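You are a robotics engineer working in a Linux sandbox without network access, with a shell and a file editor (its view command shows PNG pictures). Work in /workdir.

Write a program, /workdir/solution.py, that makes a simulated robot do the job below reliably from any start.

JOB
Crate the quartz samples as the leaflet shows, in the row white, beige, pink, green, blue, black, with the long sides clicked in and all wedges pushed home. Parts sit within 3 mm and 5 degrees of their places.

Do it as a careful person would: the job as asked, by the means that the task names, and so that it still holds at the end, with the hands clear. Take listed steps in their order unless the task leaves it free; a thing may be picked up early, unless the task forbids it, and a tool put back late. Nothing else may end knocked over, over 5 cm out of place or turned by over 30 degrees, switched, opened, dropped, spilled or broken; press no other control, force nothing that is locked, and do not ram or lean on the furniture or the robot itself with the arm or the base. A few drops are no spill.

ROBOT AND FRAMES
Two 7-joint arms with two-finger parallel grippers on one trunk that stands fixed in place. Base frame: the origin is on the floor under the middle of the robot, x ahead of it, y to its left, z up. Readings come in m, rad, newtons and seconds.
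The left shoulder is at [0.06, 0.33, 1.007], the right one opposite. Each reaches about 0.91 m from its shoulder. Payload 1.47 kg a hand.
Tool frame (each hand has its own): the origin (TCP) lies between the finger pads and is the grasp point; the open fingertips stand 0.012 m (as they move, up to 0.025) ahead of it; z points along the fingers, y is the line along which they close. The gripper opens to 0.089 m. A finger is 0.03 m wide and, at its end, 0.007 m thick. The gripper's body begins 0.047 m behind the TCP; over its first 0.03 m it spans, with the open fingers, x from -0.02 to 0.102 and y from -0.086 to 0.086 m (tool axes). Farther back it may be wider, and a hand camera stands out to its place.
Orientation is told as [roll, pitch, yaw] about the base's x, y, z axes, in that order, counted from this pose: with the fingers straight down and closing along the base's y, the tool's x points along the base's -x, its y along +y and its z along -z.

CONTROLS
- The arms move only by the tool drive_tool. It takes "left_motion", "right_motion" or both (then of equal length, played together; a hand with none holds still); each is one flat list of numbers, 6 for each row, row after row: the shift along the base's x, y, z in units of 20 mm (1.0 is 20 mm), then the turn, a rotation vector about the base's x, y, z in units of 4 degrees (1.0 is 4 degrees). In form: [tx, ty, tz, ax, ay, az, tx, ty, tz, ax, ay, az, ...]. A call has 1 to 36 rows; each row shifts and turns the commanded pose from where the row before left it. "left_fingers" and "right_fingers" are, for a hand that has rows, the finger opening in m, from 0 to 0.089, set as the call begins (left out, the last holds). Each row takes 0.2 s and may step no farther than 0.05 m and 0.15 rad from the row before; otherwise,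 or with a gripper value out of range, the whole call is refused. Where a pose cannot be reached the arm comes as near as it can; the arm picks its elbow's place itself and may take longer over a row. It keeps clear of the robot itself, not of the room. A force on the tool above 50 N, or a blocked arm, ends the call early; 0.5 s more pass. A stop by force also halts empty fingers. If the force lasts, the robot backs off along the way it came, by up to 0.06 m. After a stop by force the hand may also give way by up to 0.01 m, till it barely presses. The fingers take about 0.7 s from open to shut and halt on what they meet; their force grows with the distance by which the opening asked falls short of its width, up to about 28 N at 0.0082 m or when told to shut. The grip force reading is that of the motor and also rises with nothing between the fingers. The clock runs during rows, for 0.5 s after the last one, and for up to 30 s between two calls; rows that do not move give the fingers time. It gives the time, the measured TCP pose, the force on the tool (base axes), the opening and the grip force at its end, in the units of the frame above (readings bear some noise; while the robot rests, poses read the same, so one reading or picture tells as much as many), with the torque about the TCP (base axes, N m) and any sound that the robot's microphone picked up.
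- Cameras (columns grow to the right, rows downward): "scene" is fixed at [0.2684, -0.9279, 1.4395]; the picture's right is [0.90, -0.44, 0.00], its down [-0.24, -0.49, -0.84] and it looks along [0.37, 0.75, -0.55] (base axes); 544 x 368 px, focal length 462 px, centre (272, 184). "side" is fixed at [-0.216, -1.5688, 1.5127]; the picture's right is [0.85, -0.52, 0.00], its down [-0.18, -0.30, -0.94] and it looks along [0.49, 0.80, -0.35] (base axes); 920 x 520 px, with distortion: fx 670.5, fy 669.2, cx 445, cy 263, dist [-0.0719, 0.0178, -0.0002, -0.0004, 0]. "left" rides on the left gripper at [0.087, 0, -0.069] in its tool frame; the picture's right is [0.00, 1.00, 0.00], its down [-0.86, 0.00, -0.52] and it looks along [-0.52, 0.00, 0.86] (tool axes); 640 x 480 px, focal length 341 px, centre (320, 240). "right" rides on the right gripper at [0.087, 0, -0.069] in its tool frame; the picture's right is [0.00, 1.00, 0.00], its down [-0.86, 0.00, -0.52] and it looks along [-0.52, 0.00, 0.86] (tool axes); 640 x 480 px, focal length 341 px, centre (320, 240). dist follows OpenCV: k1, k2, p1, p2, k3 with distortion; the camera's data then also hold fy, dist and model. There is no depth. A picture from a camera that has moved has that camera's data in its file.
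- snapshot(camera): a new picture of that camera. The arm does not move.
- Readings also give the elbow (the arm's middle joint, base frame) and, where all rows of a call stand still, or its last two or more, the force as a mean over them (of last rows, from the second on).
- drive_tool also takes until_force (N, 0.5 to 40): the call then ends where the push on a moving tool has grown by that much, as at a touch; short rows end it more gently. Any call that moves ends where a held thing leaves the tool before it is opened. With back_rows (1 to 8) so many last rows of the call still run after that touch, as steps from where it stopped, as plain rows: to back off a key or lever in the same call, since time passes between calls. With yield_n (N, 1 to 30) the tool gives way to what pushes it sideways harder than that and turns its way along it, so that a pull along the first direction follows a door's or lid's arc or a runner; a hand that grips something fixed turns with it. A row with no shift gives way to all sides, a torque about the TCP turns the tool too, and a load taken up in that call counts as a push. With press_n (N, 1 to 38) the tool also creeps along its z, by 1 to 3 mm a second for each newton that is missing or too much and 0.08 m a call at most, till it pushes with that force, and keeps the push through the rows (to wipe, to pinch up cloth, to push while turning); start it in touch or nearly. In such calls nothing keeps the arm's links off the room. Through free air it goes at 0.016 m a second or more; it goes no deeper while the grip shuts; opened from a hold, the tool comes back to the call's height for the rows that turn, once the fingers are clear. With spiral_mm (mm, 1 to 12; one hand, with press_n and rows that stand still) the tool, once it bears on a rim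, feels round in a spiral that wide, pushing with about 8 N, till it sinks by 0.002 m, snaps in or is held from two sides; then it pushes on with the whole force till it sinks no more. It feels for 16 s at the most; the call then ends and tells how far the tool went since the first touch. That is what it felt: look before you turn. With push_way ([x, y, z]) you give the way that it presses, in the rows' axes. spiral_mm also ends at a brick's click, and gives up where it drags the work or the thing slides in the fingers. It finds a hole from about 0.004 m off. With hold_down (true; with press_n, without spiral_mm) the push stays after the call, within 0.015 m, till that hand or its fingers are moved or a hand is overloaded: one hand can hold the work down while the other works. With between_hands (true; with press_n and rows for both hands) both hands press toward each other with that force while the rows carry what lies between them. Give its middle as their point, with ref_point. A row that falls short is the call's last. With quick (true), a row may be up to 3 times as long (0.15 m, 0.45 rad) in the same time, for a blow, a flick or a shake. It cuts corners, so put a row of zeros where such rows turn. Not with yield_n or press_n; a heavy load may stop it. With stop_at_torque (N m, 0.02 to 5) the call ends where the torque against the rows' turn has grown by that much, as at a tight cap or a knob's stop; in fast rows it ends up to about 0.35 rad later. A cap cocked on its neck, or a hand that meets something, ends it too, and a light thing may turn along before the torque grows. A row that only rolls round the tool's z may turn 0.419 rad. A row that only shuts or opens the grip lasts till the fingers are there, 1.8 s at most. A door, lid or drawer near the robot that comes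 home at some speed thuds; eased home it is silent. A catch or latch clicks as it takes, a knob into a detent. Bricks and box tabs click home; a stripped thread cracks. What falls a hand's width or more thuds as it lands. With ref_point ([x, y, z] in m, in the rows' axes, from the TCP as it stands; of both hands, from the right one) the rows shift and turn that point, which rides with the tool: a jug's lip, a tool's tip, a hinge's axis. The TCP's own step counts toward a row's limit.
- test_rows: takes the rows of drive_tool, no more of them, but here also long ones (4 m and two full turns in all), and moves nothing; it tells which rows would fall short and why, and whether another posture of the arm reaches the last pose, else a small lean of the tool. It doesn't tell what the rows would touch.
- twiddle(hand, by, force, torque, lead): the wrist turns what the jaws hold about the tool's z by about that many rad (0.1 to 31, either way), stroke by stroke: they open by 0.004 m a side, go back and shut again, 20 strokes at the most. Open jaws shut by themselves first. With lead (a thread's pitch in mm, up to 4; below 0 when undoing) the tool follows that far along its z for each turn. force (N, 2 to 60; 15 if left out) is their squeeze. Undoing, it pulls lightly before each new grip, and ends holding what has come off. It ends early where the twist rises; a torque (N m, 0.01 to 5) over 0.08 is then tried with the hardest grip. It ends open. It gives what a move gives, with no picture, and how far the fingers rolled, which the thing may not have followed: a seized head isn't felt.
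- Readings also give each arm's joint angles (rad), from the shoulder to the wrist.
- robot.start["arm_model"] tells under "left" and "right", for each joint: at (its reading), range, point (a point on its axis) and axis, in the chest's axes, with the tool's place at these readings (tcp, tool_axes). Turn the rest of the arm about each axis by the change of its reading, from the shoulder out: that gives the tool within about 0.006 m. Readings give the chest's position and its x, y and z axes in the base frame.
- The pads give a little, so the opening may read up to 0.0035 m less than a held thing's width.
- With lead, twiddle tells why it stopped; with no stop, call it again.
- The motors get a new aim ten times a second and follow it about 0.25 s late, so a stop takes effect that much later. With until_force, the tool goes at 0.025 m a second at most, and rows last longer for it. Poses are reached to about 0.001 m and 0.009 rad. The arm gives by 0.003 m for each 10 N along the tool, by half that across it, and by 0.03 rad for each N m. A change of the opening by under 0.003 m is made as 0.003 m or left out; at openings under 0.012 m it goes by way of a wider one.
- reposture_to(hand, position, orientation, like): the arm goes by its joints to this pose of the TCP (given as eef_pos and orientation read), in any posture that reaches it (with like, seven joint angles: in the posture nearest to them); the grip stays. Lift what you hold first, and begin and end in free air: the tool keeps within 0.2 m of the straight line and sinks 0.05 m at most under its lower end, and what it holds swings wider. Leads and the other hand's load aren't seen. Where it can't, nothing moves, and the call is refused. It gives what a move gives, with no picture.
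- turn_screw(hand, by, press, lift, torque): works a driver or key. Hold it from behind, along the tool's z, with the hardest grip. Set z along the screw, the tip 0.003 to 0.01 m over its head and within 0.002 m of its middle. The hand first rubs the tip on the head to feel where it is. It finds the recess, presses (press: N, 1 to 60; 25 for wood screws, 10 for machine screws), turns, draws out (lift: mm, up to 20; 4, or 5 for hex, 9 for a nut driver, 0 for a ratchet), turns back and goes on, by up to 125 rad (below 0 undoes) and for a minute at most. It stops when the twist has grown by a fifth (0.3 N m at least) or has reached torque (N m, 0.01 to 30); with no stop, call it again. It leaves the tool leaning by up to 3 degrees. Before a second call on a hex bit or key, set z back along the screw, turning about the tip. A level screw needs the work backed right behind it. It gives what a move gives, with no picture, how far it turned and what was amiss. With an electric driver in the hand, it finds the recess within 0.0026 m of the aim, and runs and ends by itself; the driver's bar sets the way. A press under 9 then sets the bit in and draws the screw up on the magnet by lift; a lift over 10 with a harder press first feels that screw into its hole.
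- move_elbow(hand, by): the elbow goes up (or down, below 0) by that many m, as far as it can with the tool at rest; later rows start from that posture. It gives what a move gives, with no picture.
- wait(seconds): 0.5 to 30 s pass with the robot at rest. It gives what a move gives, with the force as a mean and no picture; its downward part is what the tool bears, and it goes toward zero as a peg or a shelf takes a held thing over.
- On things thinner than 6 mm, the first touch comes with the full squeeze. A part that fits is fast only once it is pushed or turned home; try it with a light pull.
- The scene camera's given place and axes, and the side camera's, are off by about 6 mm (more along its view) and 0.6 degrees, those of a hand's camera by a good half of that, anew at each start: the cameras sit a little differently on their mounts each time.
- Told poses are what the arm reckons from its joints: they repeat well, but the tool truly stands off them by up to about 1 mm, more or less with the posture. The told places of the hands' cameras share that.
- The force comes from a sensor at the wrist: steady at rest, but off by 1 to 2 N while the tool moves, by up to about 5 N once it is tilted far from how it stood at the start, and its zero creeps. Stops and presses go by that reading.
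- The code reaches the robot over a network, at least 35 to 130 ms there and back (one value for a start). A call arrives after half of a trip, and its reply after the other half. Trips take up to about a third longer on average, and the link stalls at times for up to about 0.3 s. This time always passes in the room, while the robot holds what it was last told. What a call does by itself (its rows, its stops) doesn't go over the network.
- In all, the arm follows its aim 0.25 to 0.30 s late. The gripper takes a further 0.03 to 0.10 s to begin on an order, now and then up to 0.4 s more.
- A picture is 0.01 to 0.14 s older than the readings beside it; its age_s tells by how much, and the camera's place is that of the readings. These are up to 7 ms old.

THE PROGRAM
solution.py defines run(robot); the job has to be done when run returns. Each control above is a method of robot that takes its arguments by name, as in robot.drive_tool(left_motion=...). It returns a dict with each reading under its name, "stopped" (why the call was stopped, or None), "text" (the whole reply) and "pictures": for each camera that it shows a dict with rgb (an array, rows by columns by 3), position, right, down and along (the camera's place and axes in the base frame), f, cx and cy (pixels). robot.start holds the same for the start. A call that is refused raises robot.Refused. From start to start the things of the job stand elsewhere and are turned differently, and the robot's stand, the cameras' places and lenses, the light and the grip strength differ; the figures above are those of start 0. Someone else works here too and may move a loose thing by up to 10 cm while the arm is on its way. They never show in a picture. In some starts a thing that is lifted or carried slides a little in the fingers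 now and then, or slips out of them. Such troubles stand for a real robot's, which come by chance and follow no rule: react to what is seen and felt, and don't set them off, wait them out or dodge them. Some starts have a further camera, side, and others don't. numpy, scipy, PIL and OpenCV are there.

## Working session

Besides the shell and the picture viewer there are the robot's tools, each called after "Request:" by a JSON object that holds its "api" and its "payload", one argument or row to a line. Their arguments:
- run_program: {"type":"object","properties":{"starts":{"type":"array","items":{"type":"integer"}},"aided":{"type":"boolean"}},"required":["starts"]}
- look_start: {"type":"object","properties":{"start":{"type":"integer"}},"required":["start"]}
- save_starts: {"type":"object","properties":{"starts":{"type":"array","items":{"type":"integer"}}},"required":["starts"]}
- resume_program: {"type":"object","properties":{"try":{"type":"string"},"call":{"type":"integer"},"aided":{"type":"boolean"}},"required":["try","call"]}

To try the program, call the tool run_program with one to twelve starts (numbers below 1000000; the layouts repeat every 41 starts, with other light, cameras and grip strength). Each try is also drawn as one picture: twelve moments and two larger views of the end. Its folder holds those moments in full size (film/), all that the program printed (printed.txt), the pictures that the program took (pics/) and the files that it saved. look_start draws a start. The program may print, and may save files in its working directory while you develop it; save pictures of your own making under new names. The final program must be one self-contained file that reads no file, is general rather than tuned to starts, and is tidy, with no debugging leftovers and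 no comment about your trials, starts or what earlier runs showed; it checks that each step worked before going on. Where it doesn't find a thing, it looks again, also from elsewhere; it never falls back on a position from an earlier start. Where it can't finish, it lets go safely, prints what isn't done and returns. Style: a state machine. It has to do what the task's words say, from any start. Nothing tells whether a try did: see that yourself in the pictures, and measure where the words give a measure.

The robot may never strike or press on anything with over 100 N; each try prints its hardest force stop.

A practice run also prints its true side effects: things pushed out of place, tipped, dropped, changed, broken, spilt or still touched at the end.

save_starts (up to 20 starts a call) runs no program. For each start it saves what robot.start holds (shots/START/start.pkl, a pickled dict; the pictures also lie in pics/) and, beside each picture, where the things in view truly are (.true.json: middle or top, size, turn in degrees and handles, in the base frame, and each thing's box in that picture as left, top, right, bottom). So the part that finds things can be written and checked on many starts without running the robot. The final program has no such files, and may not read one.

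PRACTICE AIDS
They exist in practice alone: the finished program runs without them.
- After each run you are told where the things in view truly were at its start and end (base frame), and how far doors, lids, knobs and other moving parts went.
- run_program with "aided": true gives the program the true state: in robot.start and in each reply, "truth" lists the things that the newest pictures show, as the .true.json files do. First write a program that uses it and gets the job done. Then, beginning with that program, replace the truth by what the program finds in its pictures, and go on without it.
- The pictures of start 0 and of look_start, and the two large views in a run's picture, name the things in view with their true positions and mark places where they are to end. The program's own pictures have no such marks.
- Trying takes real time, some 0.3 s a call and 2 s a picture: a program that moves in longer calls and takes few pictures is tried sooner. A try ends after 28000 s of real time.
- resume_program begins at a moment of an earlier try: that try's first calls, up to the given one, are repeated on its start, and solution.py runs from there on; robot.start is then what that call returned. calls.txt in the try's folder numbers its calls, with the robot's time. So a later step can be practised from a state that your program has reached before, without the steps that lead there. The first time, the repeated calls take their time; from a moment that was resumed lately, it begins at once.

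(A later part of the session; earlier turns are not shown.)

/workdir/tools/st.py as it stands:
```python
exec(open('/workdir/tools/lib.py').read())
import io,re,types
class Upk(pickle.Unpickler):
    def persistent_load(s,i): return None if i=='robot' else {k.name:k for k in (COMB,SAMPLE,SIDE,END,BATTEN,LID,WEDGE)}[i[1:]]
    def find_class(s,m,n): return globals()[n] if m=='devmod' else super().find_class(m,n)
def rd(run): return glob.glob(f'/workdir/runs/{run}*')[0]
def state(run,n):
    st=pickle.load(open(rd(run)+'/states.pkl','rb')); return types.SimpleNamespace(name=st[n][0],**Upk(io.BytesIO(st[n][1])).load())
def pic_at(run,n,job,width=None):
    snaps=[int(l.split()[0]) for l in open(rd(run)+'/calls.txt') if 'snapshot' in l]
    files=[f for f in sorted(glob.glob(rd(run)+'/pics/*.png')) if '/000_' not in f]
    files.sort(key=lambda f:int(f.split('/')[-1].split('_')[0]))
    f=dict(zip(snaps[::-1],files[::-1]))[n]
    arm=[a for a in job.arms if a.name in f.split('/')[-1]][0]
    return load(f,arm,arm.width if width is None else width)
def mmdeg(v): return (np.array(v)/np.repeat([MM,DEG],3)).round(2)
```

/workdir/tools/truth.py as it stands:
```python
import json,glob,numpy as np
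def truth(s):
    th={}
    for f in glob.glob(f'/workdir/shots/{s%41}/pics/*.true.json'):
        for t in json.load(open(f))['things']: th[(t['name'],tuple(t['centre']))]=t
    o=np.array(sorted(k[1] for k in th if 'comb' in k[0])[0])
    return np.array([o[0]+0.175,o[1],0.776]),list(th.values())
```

```bash
cd /workdir; cat runs/055_start668/printed.txt; ls runs/055_start668/pics | head -60 | tr '\n' ' '; sed -n 1,335p src/e_scene.py
```

```text
Trouble in rescue: there is no way to take up the batten
Trouble in rescue: there is no way to take up the batten
Trouble in rescue: there is no way to take up the batten
Trouble in rescue: there is no way to take up the batten
Trouble in rescue: there is no way to take up the batten
Trouble in rescue: there is no way to take up the batten
Not done: far comb, near comb, white sample, beige sample, pink sample, green sample, blue sample, black sample, far long side, near long side, right end, left end, far batten, near batten, lid, far right wedge, far left wedge, near right wedge, near left wedge.
000_left.json 000_left.png 000_right.json 000_right.png 000_scene.json 000_scene.png 000_side.json 000_side.png 006_left.json 006_left.png 008_left.json 008_left.png 011_left.json 011_left.png 013_left.json 013_left.png 016_left.json 016_left.png 019_left.json 019_left.png 021_left.json 021_left.png 024_left.json 024_left.png 026_left.json 026_left.png 031_right.json 031_right.png 033_right.json 033_right.png 036_right.json 036_right.png 038_right.json 038_right.png 041_right.json 041_right.png 044_right.json 044_right.png 046_right.json 046_right.png 049_right.json 049_right.png 054_left.json 054_left.png 057_left.json 057_left.png 059_left.json 059_left.png 062_left.json 062_left.png 065_left.json 065_left.png 069_left.json 069_left.png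 072_left.json 072_left.png 075_left.json 075_left.png 078_right.json 078_right.png 
# --------------------------------------------------------------------------
# What is where
# --------------------------------------------------------------------------

FOUND, ABSENT = 0.47, 0.3      # shares of a part's edges that must show to find it, and to go on believing in it


@dataclass(eq=False)
class Part:
    kind: Kind
    pose: np.ndarray
    colour: str = ""
    sunk: float = 0        # shift in mm that frees it from what it stands in
    way: tuple = (0, 0, 1)     # of that shift, in its own axes
    seated: bool = False
    fetched: bool = False
    sought: bool = False   # found again a moment ago
    astray: bool = False   # it has fallen, and neither stands in a stand nor lies upright on the bench
    misses: int = 0        # failed tries to take it up from where it is

    @property
    def boxes(self):
        return self.kind.shape.boxes.at(self.pose)

    @property
    def middle(self):
        return apply(self.pose, self.kind.shape.middle)


@dataclass(eq=False)
class Seat:
    kind: Kind
    place: np.ndarray      # from the middle of the base's top
    colour: str = ""
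    part: Part = None
    tries: int = 0

    def __str__(self):
        x, y = self.place[:2, 3]
        where = ["far"] * int(x > 0) + ["near"] * int(x < 0) + ["left"] * int(y > 0) + ["right"] * int(y < 0)
        return " ".join(([self.colour] if self.colour else where) + [self.kind.name])

    def takes(self, part):
        return part.kind is self.kind and part.colour == self.colour

    def poses(self, crate):
        """The poses in which a part sits rightly here."""
        return [crate @ self.place @ spot(0, 0, 0, yaw) for yaw in ((0,) if self.kind is WEDGE else (0, 180))]

    def entry(self, crate):
        """The way from the seat to where a part waits before it goes in."""
        if self.kind is WEDGE:
            return (crate @ self.place)[:3, :3] @ np.array([-WEDGE.sunk_in - 6, 0, WEDGE.hover]) * MM
        return (self.kind.sunk_in + self.kind.hover) * MM * UP


def leaflet_steps():
    """The seats, in the leaflet's order."""
    return ([Seat(COMB, spot(x, 0, -11, 90)) for x in (26, -26)]
            + [Seat(SAMPLE, spot(0, 82.5 - 33 * k, 8), colour) for k, colour in enumerate(ROW)]
            + [Seat(SIDE, spot(x, 0, -11, 90)) for x in (53.5, -53.5)]
            + [Seat(END, spot(0, y, 0)) for y in (-104.5, 104.5)]
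            + [Seat(BATTEN, spot(x, 0, 89, 90)) for x in (26, -26)]
            + [Seat(LID, spot(0, 0, 104, 90))]
            + [Seat(WEDGE, spot(x, y, 113, yaw)) for x, yaw in ((69.5, 180), (-69.5, 0)) for y in (-55, 55)])


@dataclass
class Scene:
    station: np.ndarray    # where the base stood at first; the stands are fixed round it
    crate: np.ndarray      # where it stands now
    parts: list
    leaflet: np.ndarray = None
    surveyed: bool = False

    def at(self, x, y, z):
        return apply(self.station, np.array([x, y, z]) * MM)

    @property
    def bench(self):
        return self.at(0, 0, BENCH_Z)[2]

    def region(self, x, y, half_depth, half_width):
        x, y, _ = self.at(x, y, 0)
        return max(x - half_depth, self.at(-290, 0, 0)[0]), x + half_depth, y - half_width, y + half_width

    def things(self, *without):
        """What stands on the bench."""
        sets = [STANDS.at(self.station), BASE.boxes.at(self.crate)]
        if self.leaflet is not None:
            sets.append(LEAFLET.boxes.at(self.leaflet))
        return Boxes.joined(sets + [part.boxes for part in self.parts if part not in without])

    def solids(self, *without):
        return Boxes.joined([BENCH.at(self.station), self.things(*without)])

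    def obstacles(self, *without):
        """What the hands keep clear of; before the survey, all the room that things might take."""
        return self.solids(*without) if self.surveyed else UNSURVEYED.at(self.station)

    def move_crate(self, pose):
        for part in self.parts:
            if part.seated:
                part.pose = pose @ inverse(self.crate) @ part.pose
        self.crate = pose

    def fit_crate(self, pictures):
        """Fit the base together with the parts that sit in it without play; seek it if it has slid away."""
        tight = [part for part in self.parts if part.seated and part.kind in (COMB, SIDE, END, LID)]
        shape = Assembly([(BASE, np.eye(4))] + [(part.kind.shape, inverse(self.crate) @ part.pose) for part in tight])

        def fit_from(guess, slack, spans):
            others = [part.boxes.at(guess @ inverse(self.crate)) if part.seated else part.boxes
                      for part in self.parts if part not in tight]
            return fit_edges(shape, guess, pictures, Boxes.joined([STANDS.at(self.station)] + others), slack, spans)

        fits = [fit_from(self.crate, (1.5, 1.5, 0.7, 0, 0, 0.7), (6, 4, 2.5, 1.5, 1.5))]
        if fits[0].share < 0.45 and fits[0].count > 60:
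            top, rest = (LID.shape, spot(0, 0, 104, 90)) if self.has_lid() else (BASE, np.eye(4))
            matches = outline_matches(top, rest, pictures, (*self.region(0, 0, 0.25, 0.3), self.crate[2, 3]),
                                      NOTHING, BASE_YAWS, 3)
            for guess in [self.crate] + [match @ inverse(rest) for match in matches]:
                fits.append(fit_from(guess, (6, 6, 0.7, 0, 0, 3), WIDE_SPANS))
        return max(fits, key=lambda fit: fit.share * (fit.count > 60) + 0.05 * (fit is fits[0]))

    def has_lid(self):
        return any(part.kind is LID and part.seated for part in self.parts)

    def missing(self, kind):
        return KIT[kind] - sum(part.kind is kind for part in self.parts)

    def foreseen(self, seats, kind):
        """The scene as it will be when the turn of a kind of part has come."""
        earlier = list(itertools.takewhile(lambda seat: seat.kind is not kind, seats))
        used = {seat.kind for seat in earlier}
        return replace(self, parts=[part for part in self.parts if part.kind not in used]
                       + [Part(seat.kind, self.crate @ seat.place, seated=True) for seat in earlier])


def find_base(pictures):
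    """The base's pose from the picture that shows it best; None if none does."""
    fits = []
    for picture in pictures:
        for guess in outline_matches(BASE, np.eye(4), [picture], BASE_REGION, NOTHING, BASE_YAWS, 2):
            fits.append(fit_edges(BASE, guess, [picture], NOTHING, (10, 10, 3, 0, 0, 3)))
    best = max(fits, key=lambda fit: fit.share * fit.count)
    return best.pose if best.share > 0.65 and best.count > 70 else None


def colour_of(part, pictures, scene):
    """A sample's colour as a share of the base's; None if it doesn't show."""
    shares = []
    top = apply(scene.crate, np.array([(x, y, 0) for x in (-68, 0, 68) for y in range(-120, 121, 20)]) * MM)
    for picture in pictures:
        wood = picture.values("smooth", top, scene.solids().grown(-0.5 * MM))
        if len(wood) > 3:
            stone = skin_values([picture], "smooth", SAMPLE.shape, part.pose, scene.solids(part))
            shares += list(stone / np.median(wood, 0))
    return np.median(shares, 0) if len(shares) > 8 else None


def name_colours(scene, pictures):
    """Share out the colours that no sample has yet among the samples that have none."""
    unnamed = [part for part in scene.parts if part.kind is SAMPLE and not part.colour]
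    names = [name for name in ROW if name not in [part.colour for part in scene.parts]]
    if len(unnamed) == len(names) == 1:
        unnamed[0].colour = names[0]
        return
    seen = [(part, colour) for part in unnamed if (colour := colour_of(part, pictures, scene)) is not None]
    if seen:
        ratios = np.log([[colour / ROW[name] for name in names] for _, colour in seen])
        for row, column in zip(*linear_sum_assignment(ratios.var(2) + 0.1 * ratios.mean(2) ** 2)):
            seen[row][0].colour = names[column]


def slack_of(part, shift, turn):
    """Slack for a fit of a part that leans, stands in a stand or lies free."""
    if part.astray and np.abs(part.pose[2, :3]).max() < 0.999:
        return 1.5, 1.5, 1.5, 0.7, 0.7, 0.7
    return (shift, 2, 0.7, 0.5, 0, 2) if part.sunk and not part.astray else slack_on_floor(part.pose, shift, turn)


def is_in_view(kind, fit):
    return fit.count > 0.3 * len(kind.shape.points)


def is_room_for(part, scene, *without):
    return part.boxes.clearance(scene.solids(part, *without)) > -6.5 * MM


def find_in_stands(scene, pictures):
    """Add the parts that stand in their stands, as all do at first."""
    expected = [Part(kind, scene.station @ stand, sunk=STAND_DEPTH) for kind in STANDS_OF for stand in STANDS_OF[kind]]
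    scene.parts += expected
    for part in expected:
        fit = fit_edges(part.kind.shape, part.pose, pictures, scene.solids(part), (3, 1, 0.7, 1, 0, 0.7))
        if fit.share < 0.42:
            fit = fit_along(part.kind.shape, part.pose, pictures, scene.solids(part), (3, 1, 0.7, 1, 0, 0.7))
            part.pose = fit.pose
        print("   stand", part.kind.name, round(fit.share, 2), fit.count)  # DEV
        if fit.share < ABSENT:
            scene.parts.remove(part)


def floor_matches(kind, rests, scene, pictures, region, floor):
    """Poses at which parts of a kind may lie on a floor: wedges by their colour, others by their outline."""
    solids, (x0, x1, y0, y1) = scene.solids(), region
    if kind is WEDGE:
        return [guess for picture in pictures for patch in red_patches(picture, floor, solids.grown(3 * MM))
                if x0 < patch[:, 0].mean() < x1 and y0 < patch[:, 1].mean() < y1
                for rest in rests for guess in wedge_matches(patch, picture, rest, floor, solids)]
    yaws = np.arange(0, 180 if kind in (BATTEN, LID, SAMPLE) else 360, 1.5 if kind is BATTEN else 2) * DEG
    return [guess for rest in rests for guess in outline_matches(
        kind.shape, rest, pictures, (*region, floor), solids.grown(2 * MM), yaws, 2 * scene.missing(kind) + 1)]


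def fit_guesses(kind, guesses, scene, pictures, slack=None):
    """Fit each guess to the pictures that have it in view; without a slack, it stays level on its floor."""
    solids, fits = scene.solids(), []
    for guess in guesses:
        showing = [picture for picture in pictures if picture.contains(apply(guess, kind.shape.corners)).any()]
        level = slack_on_floor(guess, 4, 10 if kind is WEDGE else 2)
        fits.append(fit_edges(kind.shape, guess, showing, solids, slack or level))
    return fits


def add_best(kind, fits, scene, pictures, least=FOUND):
    """Add the missing parts of a kind by the best of the fits, as far as they are good and have room."""
    added = []
    for fit in sorted(fits, key=lambda fit: (0.3 - fit.share) * fit.count ** 0.25):
        part = Part(kind, fit.pose)
        if scene.missing(kind) and fit.share > least and is_in_view(kind, fit) and is_room_for(part, scene):
            red = skin_values(pictures, "red", kind.shape, fit.pose, scene.solids())
            if kind is not WEDGE or red.sum() > max(0.5 * len(red), 10):
                print("   found", kind.name, round(fit.share, 2), fit.count)  # DEV
                scene.parts.append(part)
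                added.append(part)
    return added


def find_laid_out(scene, pictures, region):
    """Find the parts as they are laid out for the job."""
    find_in_stands(scene, pictures)
    for kind in FETCHING_HOLDS:
        guesses = floor_matches(kind, kind.resting_poses()[:1], scene, pictures, region, scene.bench)
        add_best(kind, fit_guesses(kind, guesses, scene, pictures), scene, pictures)


def find_anywhere(kind, scene, pictures, region, seats, least):
    """Find missing parts of a kind wherever they have come to rest: in stands or seats, lying or leaning."""
    places = [scene.station @ stand for stand in STANDS_OF.get(kind, ())]
    places += [scene.crate @ seat.place for seat in seats if seat.kind is kind]
    fits = [fit_along(kind.shape, place, pictures, scene.solids(), (3, 1, 2, 1.5, 1.5, 1)) for place in places]
    guesses = floor_matches(kind, kind.resting_poses(), scene, pictures, region, scene.bench)
    fits += fit_guesses(kind, guesses, scene, pictures)
    if kind is WEDGE:
        for height in (BENCH_Z + 8, BENCH_Z + 20, 0, 89, 104, 113):
            guesses += floor_matches(kind, kind.resting_poses(), scene, pictures, region, scene.at(0, 0, height)[2])
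    else:
        x0, x1, y0, y1 = region
        room = Boxes.of([np.array([x0, x1, y0, y1, scene.bench, scene.bench + 0.28]) / MM])
        guesses += askew_matches(kind, pictures, room, scene.solids())
    loose = fit_guesses(kind, guesses, scene, pictures, (3, 3, 3) + (8 if kind is WEDGE else 3,) * 3)
    for part in add_best(kind, fits + [replace(fit, share=fit.share - 0.04) for fit in loose], scene, pictures, least):
        if kind is BATTEN:
            part.pose = rolled_by_pad(part.pose, pictures, scene.solids(part))
        take_stock(part, scene)
        part.sought = True


def take_stock(part, scene):
    """Note whether a part has gone astray, and what shift frees it; of two like sides, the upper counts as first."""
    if part.kind is SAMPLE and part.pose[2, 2] < 0:
        part.pose = part.pose @ turned_about(SAMPLE.shape.middle, (np.pi, 0, 0))
    if part.kind is not WEDGE and part.pose[2, 1] < 0:
        part.pose = part.pose @ spot(0, 0, 0, 180)
    foot, others = part.pose[:3, 3], scene.solids(part)
    if part.kind in STANDS_OF:
        misses = np.abs([apply(inverse(scene.station @ stand), foot) for stand in STANDS_OF[part.kind]])
        part.astray = not (part.pose[2, 2] > 0.99 and np.any(misses[:, 1:].max(1) < 3 * MM))
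    else:
        underside = apply(part.pose, part.kind.shape.corners[::2])
        part.astray = bool(np.abs(underside[:, 2] - scene.bench).max() > 3.5 * MM)
        if not part.astray:
            part.pose = frame((*foot[:2], scene.bench), (0, 0, yaw_of(part.pose)))
    way = way_to_free(part.kind, part.pose, scene.crate)
    lifts = (lift for lift in range(0, 120, 2)
             if part.boxes.at(frame((lift + 4) * MM * way)).clearance(others) > 2.5 * MM)
    part.way, part.misses = way @ part.pose[:3, :3], 0
    part.sunk = next(lifts, 120) if part.astray else STAND_DEPTH * (part.kind in STANDS_OF)
    print("STOCK", part.kind.name, part.astray, part.sunk, np.round(part.middle * 1000, 1), np.round(part.pose[2, :3], 2))  # DEV


def way_to_free(kind, pose, crate):
    """How a part comes out of what it stands in: a wedge back out of its lug, a plate up along its faces."""
    if kind is WEDGE:
        misses = [distance_between(crate @ seat.place @ spot(along, 0, 0), pose)
                  for seat in leaflet_steps() if seat.kind is WEDGE for along in range(-28, 1, 4)]
        return -pose[:3, 0] + 0.1 * UP if min(misses) < 8 * MM else UP
    normal = pose[:3, 1]
    return unit(UP - normal * normal[2]) if abs(normal[2]) < 0.6 else UP


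def forget_moved(scene, pictures):
    """Drop the parts, other than those in the crate, that the pictures show to be gone."""
    for part in [part for part in scene.parts if not part.seated and not part.sunk]:
        fit = fit_edges(part.kind.shape, part.pose, pictures, scene.solids(part), slack_of(part, 3, 3))
        if is_in_view(part.kind, fit):
            if fit.share < ABSENT:
                scene.parts.remove(part)
            elif fit.share > FOUND:
                part.pose = fit.pose


def viewpoints(arm, target, distances, asides, stretch=0.62):
    """Tool poses in reach from which the camera has the target in the clear part of its picture."""
    way = target - arm.shoulder
    bearing = math.atan2(way[1], way[0])
    turn = frame(rotvec=(0, 0, bearing))[:3, :3]
    poses = []
    for roll, outward, aside in itertools.product(range(-144, 145, 36), (-20, 0, 12, 24, 36, 50), asides):
        lean = turn @ np.array([aside, -outward, 0]) * DEG
        pose = tool_pose(np.r_[0, 0, 0, lean[:2], bearing + np.pi + roll * DEG])
        for distance in distances:
            view = shifted(pose, target - apply(pose @ CAMERA_IN_TOOL, distance * unit(np.array([0, -0.22, 1]))))
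            if arm.reaches(view, stretch):
                poses.append(view)
    return poses


def slope_of_view(pose, target):
    """Angle of the camera's line of sight from the vertical."""
    return math.acos(unit((pose @ CAMERA_IN_TOOL)[:3, 3] - target)[2])
```

View /workdir/runs/055_start668/film.png

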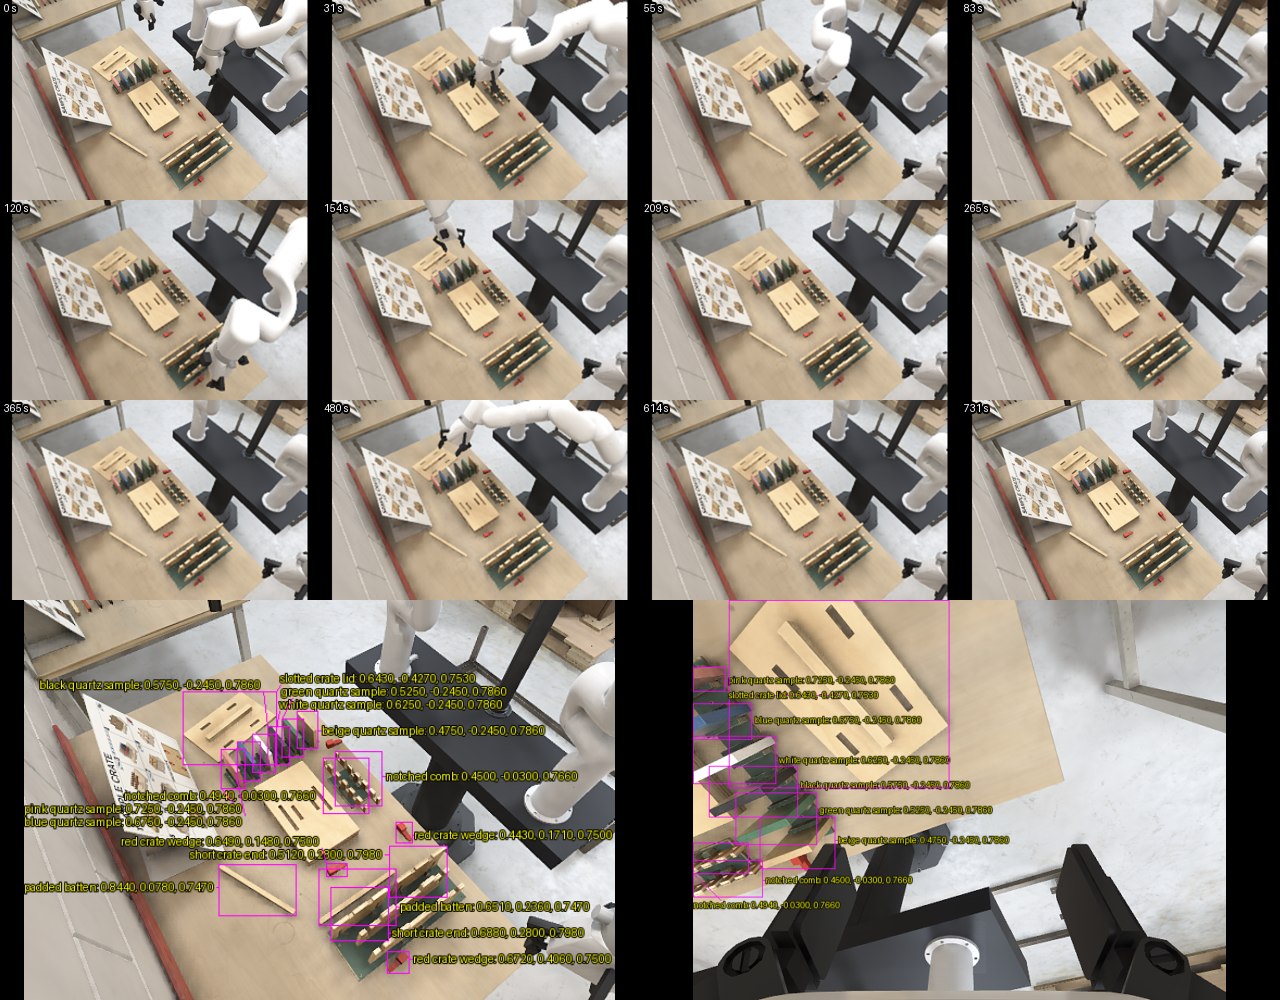

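```bash
cd /workdir; ls -t tools | head -40; cat src/y_dev.py; cat tools/raw.py; head -60 runs/055_start668/calls.txt | cut -c1-110
```

```text
t33.py
t32.py
ends.py
t31.py
t30.py
t29.py
t28.py
t27.py
t26.py
t25.py
t24.py
raw.py
build.sh
final.py
t23.py
pics.py
t22.py
t20.py
t21.py
t19.py
stats.py
t18.py
t17.py
t16.py
t15.py
ed.py
t14.py
lg.sh
t13.py
t12.py
t11.py
t10.py
st.py
t2.py
lib.py
t7.py
t6.py
t4.py
t5.py
t3.py
import pickle, time, base64, copy, zlib
np.set_printoptions(precision=2, suppress=True, linewidth=200)
LOG=None
_print=print
def print(*a,**k):
    t=' '.join(map(str,a))
    if LOG: LOG.write(t+'\n'); LOG.flush()
    if t.startswith(('Trouble','Not done','The samples','Traceback','DROP','STOP','   ^')) or (t.startswith('==') and 'astray' in t) or (t.startswith('STOCK') and 'True' in t): _print(t[:130] if not t.startswith('Traceback') else t)
class Spy:
    def __init__(s, robot, first=0):
        s.robot=robot; s.start=robot.start; s.Refused=robot.Refused; s.n=first; s.truth=robot.start.get('truth',[]); s.t0=time.time(); s.log=LOG
    def __getattr__(s, name):
        if name.startswith('__') or name=='robot': raise AttributeError(name)
        f=getattr(s.robot,name)
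        def call(**kw):
            r=f(**kw); s.n+=1
            if 'truth' in r: s.truth=r['truth']
            if name=='drive_tool':
                h='left' if 'left_motion' in kw else 'right'
                opts=' '.join(f'{k.split("_")[-1]}={np.round(v,4)}' for k,v in kw.items() if not k.endswith('motion'))
                extra=dict.fromkeys(l.split('; the commanded')[0].replace('the force on the tool changed by as much as was asked','FORCE').replace(' hand)',')') for l in r['text'].split('\n') if not l.startswith(('left_','right_','clock','chest')) and 'joints allow' not in l and 'stops so far' not in l)
                line=f"   #{s.n} t={r['clock']:.0f} {h[0]}{len(kw[h+'_motion'])//6} {opts} {np.round(np.array(r[h+'_eef_pos'])*1000,1)} F={r[h+'_force']} w={r[h+'_grip_width']*1000:.1f} "+' | '.join(extra).replace('stopped in ','').replace(f'({h})','')
                s.log.write(line+f" g={r[h+'_grasp_force']} T={r[h+'_torque']} J={np.round(np.array(r[h+'_joint angles'])/DEG).astype(int)}\n")
                if any('FORCE' not in e for e in extra): print(line)
            elif name in('reposture_to','move_elbow'): s.log.write(f"   #{s.n} t={r['clock']} {name} pos={np.array(r[kw['hand']+'_eef_pos'])*1000} {kw['hand']} J={np.round(np.array(r[kw['hand']+'_joint angles'])/DEG).astype(int)} {r['stopped']}\n")
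            elif name!='snapshot': print(f"   #{s.n} {name} {kw if name!='test_rows' else r['text']}")
            return r
        return call
def mmdeg(v): return np.array(v)/np.repeat([MM,DEG],3)
def draw(pic,items,obst=None,k=2):
    im=cv2.resize(np.ascontiguousarray(pic.rgb[...,::-1]),None,fx=k,fy=k,interpolation=cv2.INTER_CUBIC)
    for it in items:
        shape,pose=it[:2]; col=it[2] if len(it)>2 else (0,255,0)
        idx=visible_edges(pic,shape,pose,obst or Boxes.of([]))
        if len(idx):
            px,n=edge_lines(pic,shape,pose,idx)
            for p,nn in zip(px,n):
                t=np.array([nn[1],-nn[0]])*1.5; a=((p+0.5)*k-0.5+t)*16; b=((p+0.5)*k-0.5-t)*16
                cv2.line(im,tuple(a.astype(int)),tuple(b.astype(int)),col,1,cv2.LINE_AA,4)
    return im
def part_from_truth(t):
    c=np.array(t['centre']); n=t['name']; yaw=t['yaw']*DEG
    if 'wedge' in n:
        p=frame(c,(0,0,yaw+np.pi/2))@frame((-0.015,0,-0.010)); return Part(WEDGE,p)
    if 'batten' in n: return Part(BATTEN,frame(c,(0,0,yaw))@frame((0,0,-0.0075)))
    if 'lid' in n: return Part(LID,frame(c,(0,0,yaw))@frame((0,0,-0.0135)))

class Pk(pickle.Pickler):
    def persistent_id(s,o):
        if isinstance(o,Kind): return 'K'+o.name
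        if isinstance(o,Spy): return 'robot'
class Upk(pickle.Unpickler):
    def persistent_load(s,i): return s.robot if i=='robot' else {k.name:k for k in (COMB,SAMPLE,SIDE,END,BATTEN,LID,WEDGE)}[i[1:]]
    def find_class(s,m,n): return globals()[n] if n in ('Arm','Scene','Part','Seat','Plan','Grip','Boxes') else super().find_class(m,n)
def freeze(o):
    import sys,types,io
    m=types.ModuleType('devmod'); sys.modules['devmod']=m
    for c in (Arm,Scene,Part,Seat,Plan,Grip,Boxes): c.__module__='devmod'; setattr(m,c.__name__,c)
    f=io.BytesIO(); Pk(f).dump(o); return f.getvalue()
def thaw(b,robot):
    import io
    u=Upk(io.BytesIO(b)); u.robot=robot; return u.load()
def desc(pl):
    g=pl.grip; z=g.pose[:3,2]
    return f"{pl.seat or ('HAND ' if pl.handing else 'SHOVE ' if not g.width else '')+'fetch '+pl.part.kind.name}{' fetch-astray w%.0f'%(g.width*1000) if pl.part.astray else ''}: {pl.arm.name} tilt{np.degrees(np.arctan2(z[0],-z[2])):.0f} lean{np.degrees(np.arcsin(np.clip(z[1],-1,1))):.0f} tw{yaw_of(g.nudge)/DEG:.0f} x{g.pose[0,3]*1000:.0f} z{g.pose[2,3]*1000:.0f} open{pl.opening*1000:.0f} cost{pl.cost:.1f}"
class DevJob(Job):
    STATES='get_ready calibrate survey clear_the_way choose approach grip carry put_away rescue hand_over shove put_down lower click_in push_in release check search recover inspect finish'.split()
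    def __init__(s,robot):
        super().__init__(robot)
        for n in dir(Job):
            if n in s.STATES or n in getattr(Job,'MORE',()): setattr(s,n,s.wrap(n,getattr(s,n)))
    def wrap(s,n,f):
        def g():
            if n=='approach': s.robot.doing=desc(s.plan).split(':')[0]; print(f'== #{s.robot.n}',desc(s.plan))
            else: print('--',n,s.robot.n)
            if n not in('get_ready','calibrate','survey'):
                d={k:v for k,v in s.__dict__.items() if not callable(v) and k not in('robot','pictures')}
                s.robot.states.setdefault(s.robot.n,(n,freeze(d)))
            if n=='search' and s.last_seen is None and s.seats[0].part and globals().get('STOP_LOST'): print('STOP: lost'); return None
            if n=='clear_the_way':
                for p in s.scene.parts:
                    if p.kind in FETCHING_HOLDS: print('     ',p.kind.name,np.round(p.pose[:3,3]*1000),round(yaw_of(p.pose)/DEG))
                print('     ',[p.colour for p in s.scene.parts if p.colour],'station',s.scene.station[:3,3]*1000)
            return f()
        g.__name__=n
        return g
    def debug(s,tag,pictures,part,guess,fit):
        print(f'   fit {tag}',mmdeg(offset_from(guess,fit.pose)).round(1),f'share {fit.share:.2f} n {fit.count} doubt',mmdeg(fit.doubt).round(1), *(['crate-station',mmdeg(offset_from(s.scene.station,fit.pose))[[0,1,2,5]].round(1)] if part is None else []))
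        if part is not None:
            cv2.imwrite(f'ov_{s.robot.n:03d}.jpg',draw(pictures[0],[(part.kind.shape,fit.pose)]+[(BASE,s.scene.crate,(255,0,0))],Boxes.joined([s.scene.solids(part).grown(-0.0003)])),[1,80])
def dev_run(robot,state=None,cls=None,first=None):
    global LOG; LOG=open('log.txt','w')
    spy=Spy(robot); spy.states={}; job=(cls or DevJob)(spy); st=None
    if state:
        spy.n,name,b=pickle.loads(zlib.decompress(base64.b64decode(state)))
        job.__dict__.update(thaw(b,spy))
        for a in job.arms:
            if not hasattr(a,'offset'): a.offset=a.bias+np.array({'left':[1.48,0.33,0.09],'right':[0.58,0.85,-0.09]}[a.name])*MM
        for a in job.arms: a.snapped=getattr(a,'snapped',False); a.read(robot.start); a.parking=Arm(robot,a.name).parking if 'arm_model' in robot.start else tool_pose([0.55, a.side * 0.56, 1.07, 0, -0.05, np.pi + a.side * 0.4])
        job.arms[0].partner,job.arms[1].partner=job.arms[1],job.arms[0]
        for a in job.arms: a.held_width=getattr(a,'held_width',a.width)
        st=getattr(job,first or name)
    try: job.run(st)
    finally: pickle.dump(spy.states,open('states.pkl','wb')); print('real',time.time()-spy.t0)
import sys,glob,cv2,numpy as np
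run=sys.argv[1]; ims=[]
for n in sys.argv[2:]:
    f=glob.glob(f'/workdir/runs/{run}/pics/{int(n):03d}_*.png')[0]
    im=cv2.imread(f); cv2.putText(im,f.split('/')[-1],(10,30),0,1,(0,0,255),2); ims.append(im)
c=3 if len(ims)>4 else 2
while len(ims)%c: ims.append(ims[0]*0)
im=np.vstack([np.hstack(ims[i:i+c]) for i in range(0,len(ims),c)])
if c==3: im=cv2.resize(im,None,fx=0.75,fy=0.75,interpolation=cv2.INTER_AREA)
cv2.imwrite('/workdir/view/a.png',im)
1 4.6 s reposture_to
2 8.4 s reposture_to
3 15.5 s drive_tool
4 15.7 s snapshot
5 19.6 s drive_tool
6 19.7 s snapshot
7 24.0 s drive_tool
8 24.1 s snapshot
9 27.2 s drive_tool
10 27.4 s snapshot
11 31.5 s drive_tool
12 31.6 s snapshot
13 36.9 s drive_tool
14 37.0 s snapshot
15 39.7 s drive_tool
16 39.8 s snapshot
17 42.7 s drive_tool
18 42.9 s snapshot
19 45.4 s drive_tool
20 45.6 s snapshot
21 47.9 s drive_tool
22 55.0 s drive_tool
23 55.1 s snapshot
24 58.8 s drive_tool
25 59.0 s snapshot
26 63.2 s drive_tool
27 63.4 s snapshot
28 67.5 s drive_tool
29 67.6 s snapshot
30 71.7 s drive_tool
31 71.8 s snapshot
32 77.7 s drive_tool
33 77.8 s snapshot
34 80.4 s drive_tool
35 80.5 s snapshot
36 83.5 s drive_tool
37 83.6 s snapshot
38 94.4 s drive_tool
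39 95.4 s move_elbow
40 99.1 s drive_tool
41 99.2 s snapshot
42 105.3 s drive_tool
43 105.5 s snapshot
44 107.8 s drive_tool
45 108.0 s snapshot
46 113.7 s drive_tool
47 113.8 s snapshot
48 120.2 s drive_tool
49 120.3 s snapshot
50 121.6 s move_elbow
51 127.1 s drive_tool
52 127.2 s snapshot
53 134.0 s drive_tool
54 134.1 s snapshot
55 141.2 s drive_tool
56 141.4 s snapshot
57 144.1 s drive_tool
58 147.6 s drive_tool
59 147.8 s snapshot
60 153.9 s drive_tool
```

```bash
cd /workdir; cat tools/t33.py; echo ------; cat tools/lib.py; echo -----; cat tools/t32.py; python3 tools/raw.py 055_start668 6 19 21 24 26 54
```

```text
exec(open('/workdir/tools/st.py').read())
A=[];flips=0;N=0
for d in sorted(glob.glob('/workdir/runs/03[3589]*/states.pkl')+glob.glob('/workdir/runs/04[05]*/states.pkl')):
    run=d.split('/')[-2]
    st=pickle.load(open(d,'rb')); ns=sorted(st)
    try: snaps=[int(l.split()[0]) for l in open(rd(run)+'/calls.txt') if 'snapshot' in l]
    except: continue
    for n in ns:
        if st[n][0]=='check' and n+1 in snaps:
            try: j=state(run,n)
            except Exception: continue
            part=j.plan.part
            if part.kind is not BATTEN: continue
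            nxt=min([m for m in ns if m>n],default=n+1); more=[m for m in snaps if n+1<m<=nxt]
            S=j.scene.solids(part)
            for ps in ([pic_at(run,n+1,j)],[pic_at(run,m,j,0.089) for m in more]):
                if ps:
                    f=fit_edges(BATTEN.shape,part.pose,ps,S,(3,1,1,1,1,2),(8,5,3,2,1.5,1.5)); A.append((round(pad_agreement(f.pose,ps,S),2),len(ps),run,n))
                    N+=1; flips+=rolled_by_pad(f.pose,ps,S) is not f.pose
print(len(A),sorted(A)[:6],'flips',flips,N)
------
import glob,json,pickle,sys,time
src=''.join(open(f).read() for f in sorted(glob.glob('/workdir/src/[a-x]_*.py')))
exec(compile(src,'core','exec'))
sys.path.insert(0,'/workdir/tools')
from truth import truth
from mont import mont
np.set_printoptions(precision=4,suppress=True,linewidth=160)
class FakeArm:
    def __init__(s): s.mount=np.eye(4); s.bias=np.zeros(3)
CAM_IN_TOOL=np.eye(4); CAM_IN_TOOL[:3,:3]=Rotation.from_matrix(np.array([[0,1,0],[-0.855,0,-0.519],[-0.519,0,0.855]]).T).as_matrix(); CAM_IN_TOOL[:3,3]=[0.087,0,-0.069]
def load(path,arm=None,width=0.089):
    path=path.replace('.png','')
    d=json.load(open(path+'.json')); d['rgb']=cv2.imread(path+'.png')[...,::-1].copy()
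    p=Picture(d,arm or FakeArm(),Boxes.of([]))
    p.blinds=finger_boxes(width).grown(0.003).at(p.told@inverse(CAM_IN_TOOL)); return p
def draw(pic,items,obst=None,k=2):
    im=cv2.resize(np.ascontiguousarray(pic.rgb[...,::-1]),None,fx=k,fy=k,interpolation=cv2.INTER_CUBIC)
    for it in items:
        shape,pose=it[:2]; col=it[2] if len(it)>2 else (0,255,0)
        idx=visible_edges(pic,shape,pose,obst or Boxes.of([]))
        if len(idx):
            px,n=edge_lines(pic,shape,pose,idx)
            for p,nn in zip(px,n):
                t=np.array([nn[1],-nn[0]])*1.5; a=((p+0.5)*k-0.5+t)*16; b=((p+0.5)*k-0.5-t)*16
                cv2.line(im,tuple(a.astype(int)),tuple(b.astype(int)),col,1,cv2.LINE_AA,4)
    return im
def robot_of(s):
    class R: start=pickle.load(open(f'/workdir/shots/{s}/start.pkl','rb'))
    return R
def part_from_truth(t):
    c=np.array(t['centre']); n=t['name']; yaw=t['yaw']*DEG
    if 'wedge' in n:
        p=frame(c,(0,0,yaw+np.pi/2))@frame((-0.015,0,-0.010)); return Part(WEDGE,p)
    if 'batten' in n: return Part(BATTEN,frame(c,(0,0,yaw))@frame((0,0,-0.0075)))
    if 'lid' in n: return Part(LID,frame(c,(0,0,yaw))@frame((0,0,-0.0135)))
def true_scene(s):
    P,th=truth(s); sc=Scene(frame(P),frame(P),[],None,True)
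    for k,st in((COMB,COMB_STANDS),(SIDE,SIDE_STANDS),(END,END_STANDS)): sc.parts+=[Part(k,sc.station@x,sunk=22) for x in st]
    sc.parts+=[Part(SAMPLE,sc.station@x,c,22) for x,c in zip(SAMPLE_STANDS,'beige green black white blue pink'.split())]
    for t in th:
        p=part_from_truth(t)
        if p: p.pose[2,3]=0.74; sc.parts.append(p)
    return sc
def survey_of(run):
    s=int(run.split('start')[1]); cal=pickle.load(open(f'/workdir/runs/{run}/cal.pkl','rb'))
    arms={}
    for n in cal:
        a=FakeArm(); a.mount=cal[n][0]; a.bias=cal['left'][1][:3,3]-cal[n][1][:3,3]; arms[n]=a
    pics=[load(f,arms[f.split('_')[-1][:-4]]) for f in sorted(glob.glob(f'/workdir/runs/{run}/pics/*_left.png')+glob.glob(f'/workdir/runs/{run}/pics/*_right.png')) if '/000_' not in f]
    tr=true_scene(s); sc=Scene(cal['left'][1],cal['left'][1],[],None,True)
    for k,st in((COMB,COMB_STANDS),(SIDE,SIDE_STANDS),(END,END_STANDS),(SAMPLE,SAMPLE_STANDS)): sc.parts+=[Part(k,sc.station@x,sunk=22) for x in st]
    return sc,pics,tr
RUNS='007_start8 007_start29 009_start18 009_start12 009_start22 009_start25 009_start33 009_start34 009_start3 010_start36'.split()
-----
exec(open('/workdir/tools/st.py').read())
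run='050_start565'; d=rd(run)
snaps=[int(l.split()[0]) for l in open(d+'/calls.txt') if 'snapshot' in l]
files=dict(zip(snaps,sorted([f for f in glob.glob(d+'/pics/*.png') if '/000_' not in f],key=lambda f:int(f.split('/')[-1].split('_')[0]))))
arms={};st={}
for n in('left','right'):
    a=arms[n]=FakeArm(); ps=[load(f,a) for f in files.values() if n in f][:5]
    st[n]=calibrate(a,ps,frame((0.675,0.02,0.776))); a.bias=st['left'][:3,3]-st[n][:3,3]
station=st['left']; seats=leaflet_steps()
def P(n,w=0.089): f=files[n]; return load(f,arms['left' if 'left' in f else 'right'],w)
def scene(k): return Scene(station,station,[Part(s.kind,station@s.place,seated=True) for s in seats[:k]],None,True)
def show(tag,pose,ps,S):
    print(tag,np.round(pose[:3,3]*1000),'up',pose[:3,2].round(2))
    for r in(0,90,180,270):
        f=fit_edges(BATTEN.shape,pose@turned_about(BATTEN.shape.middle,(r*DEG,0,0)),ps,S,(3,2,2,.5,.5,.5)); print('    roll',r,round(f.share,2),round(pad_agreement(f.pose,ps,S),2),f.pose[:3,2].round(2))
if __name__=='__main__':
  for ns,k in(((331,334,336,338,341,343),0),((416,418,420,422,426,428),1),((516,519,521,528,530),1)):
    S=scene(12)
    if k: S.parts.append(Part(BATTEN,station@seats[13].place,seated=True))
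    ps=[P(n) for n in ns]; before=list(S.parts)
    find_anywhere(BATTEN,S,ps,S.region(0,200 if ns[0]<500 else -250,0.22,0.22),[],FOUND)
    for p in S.parts:
        if p not in before: show(ns[0],p.pose,ps,S.solids(p))
  S=scene(12); S.parts.append(Part(BATTEN,station@seats[13].place,seated=True))
  for ns in((583,),(586,589),(661,663,665)):
    show(ns,station@seats[12].place,[P(n,0.018 if n==583 else 0.089) for n in ns],S.solids())
```

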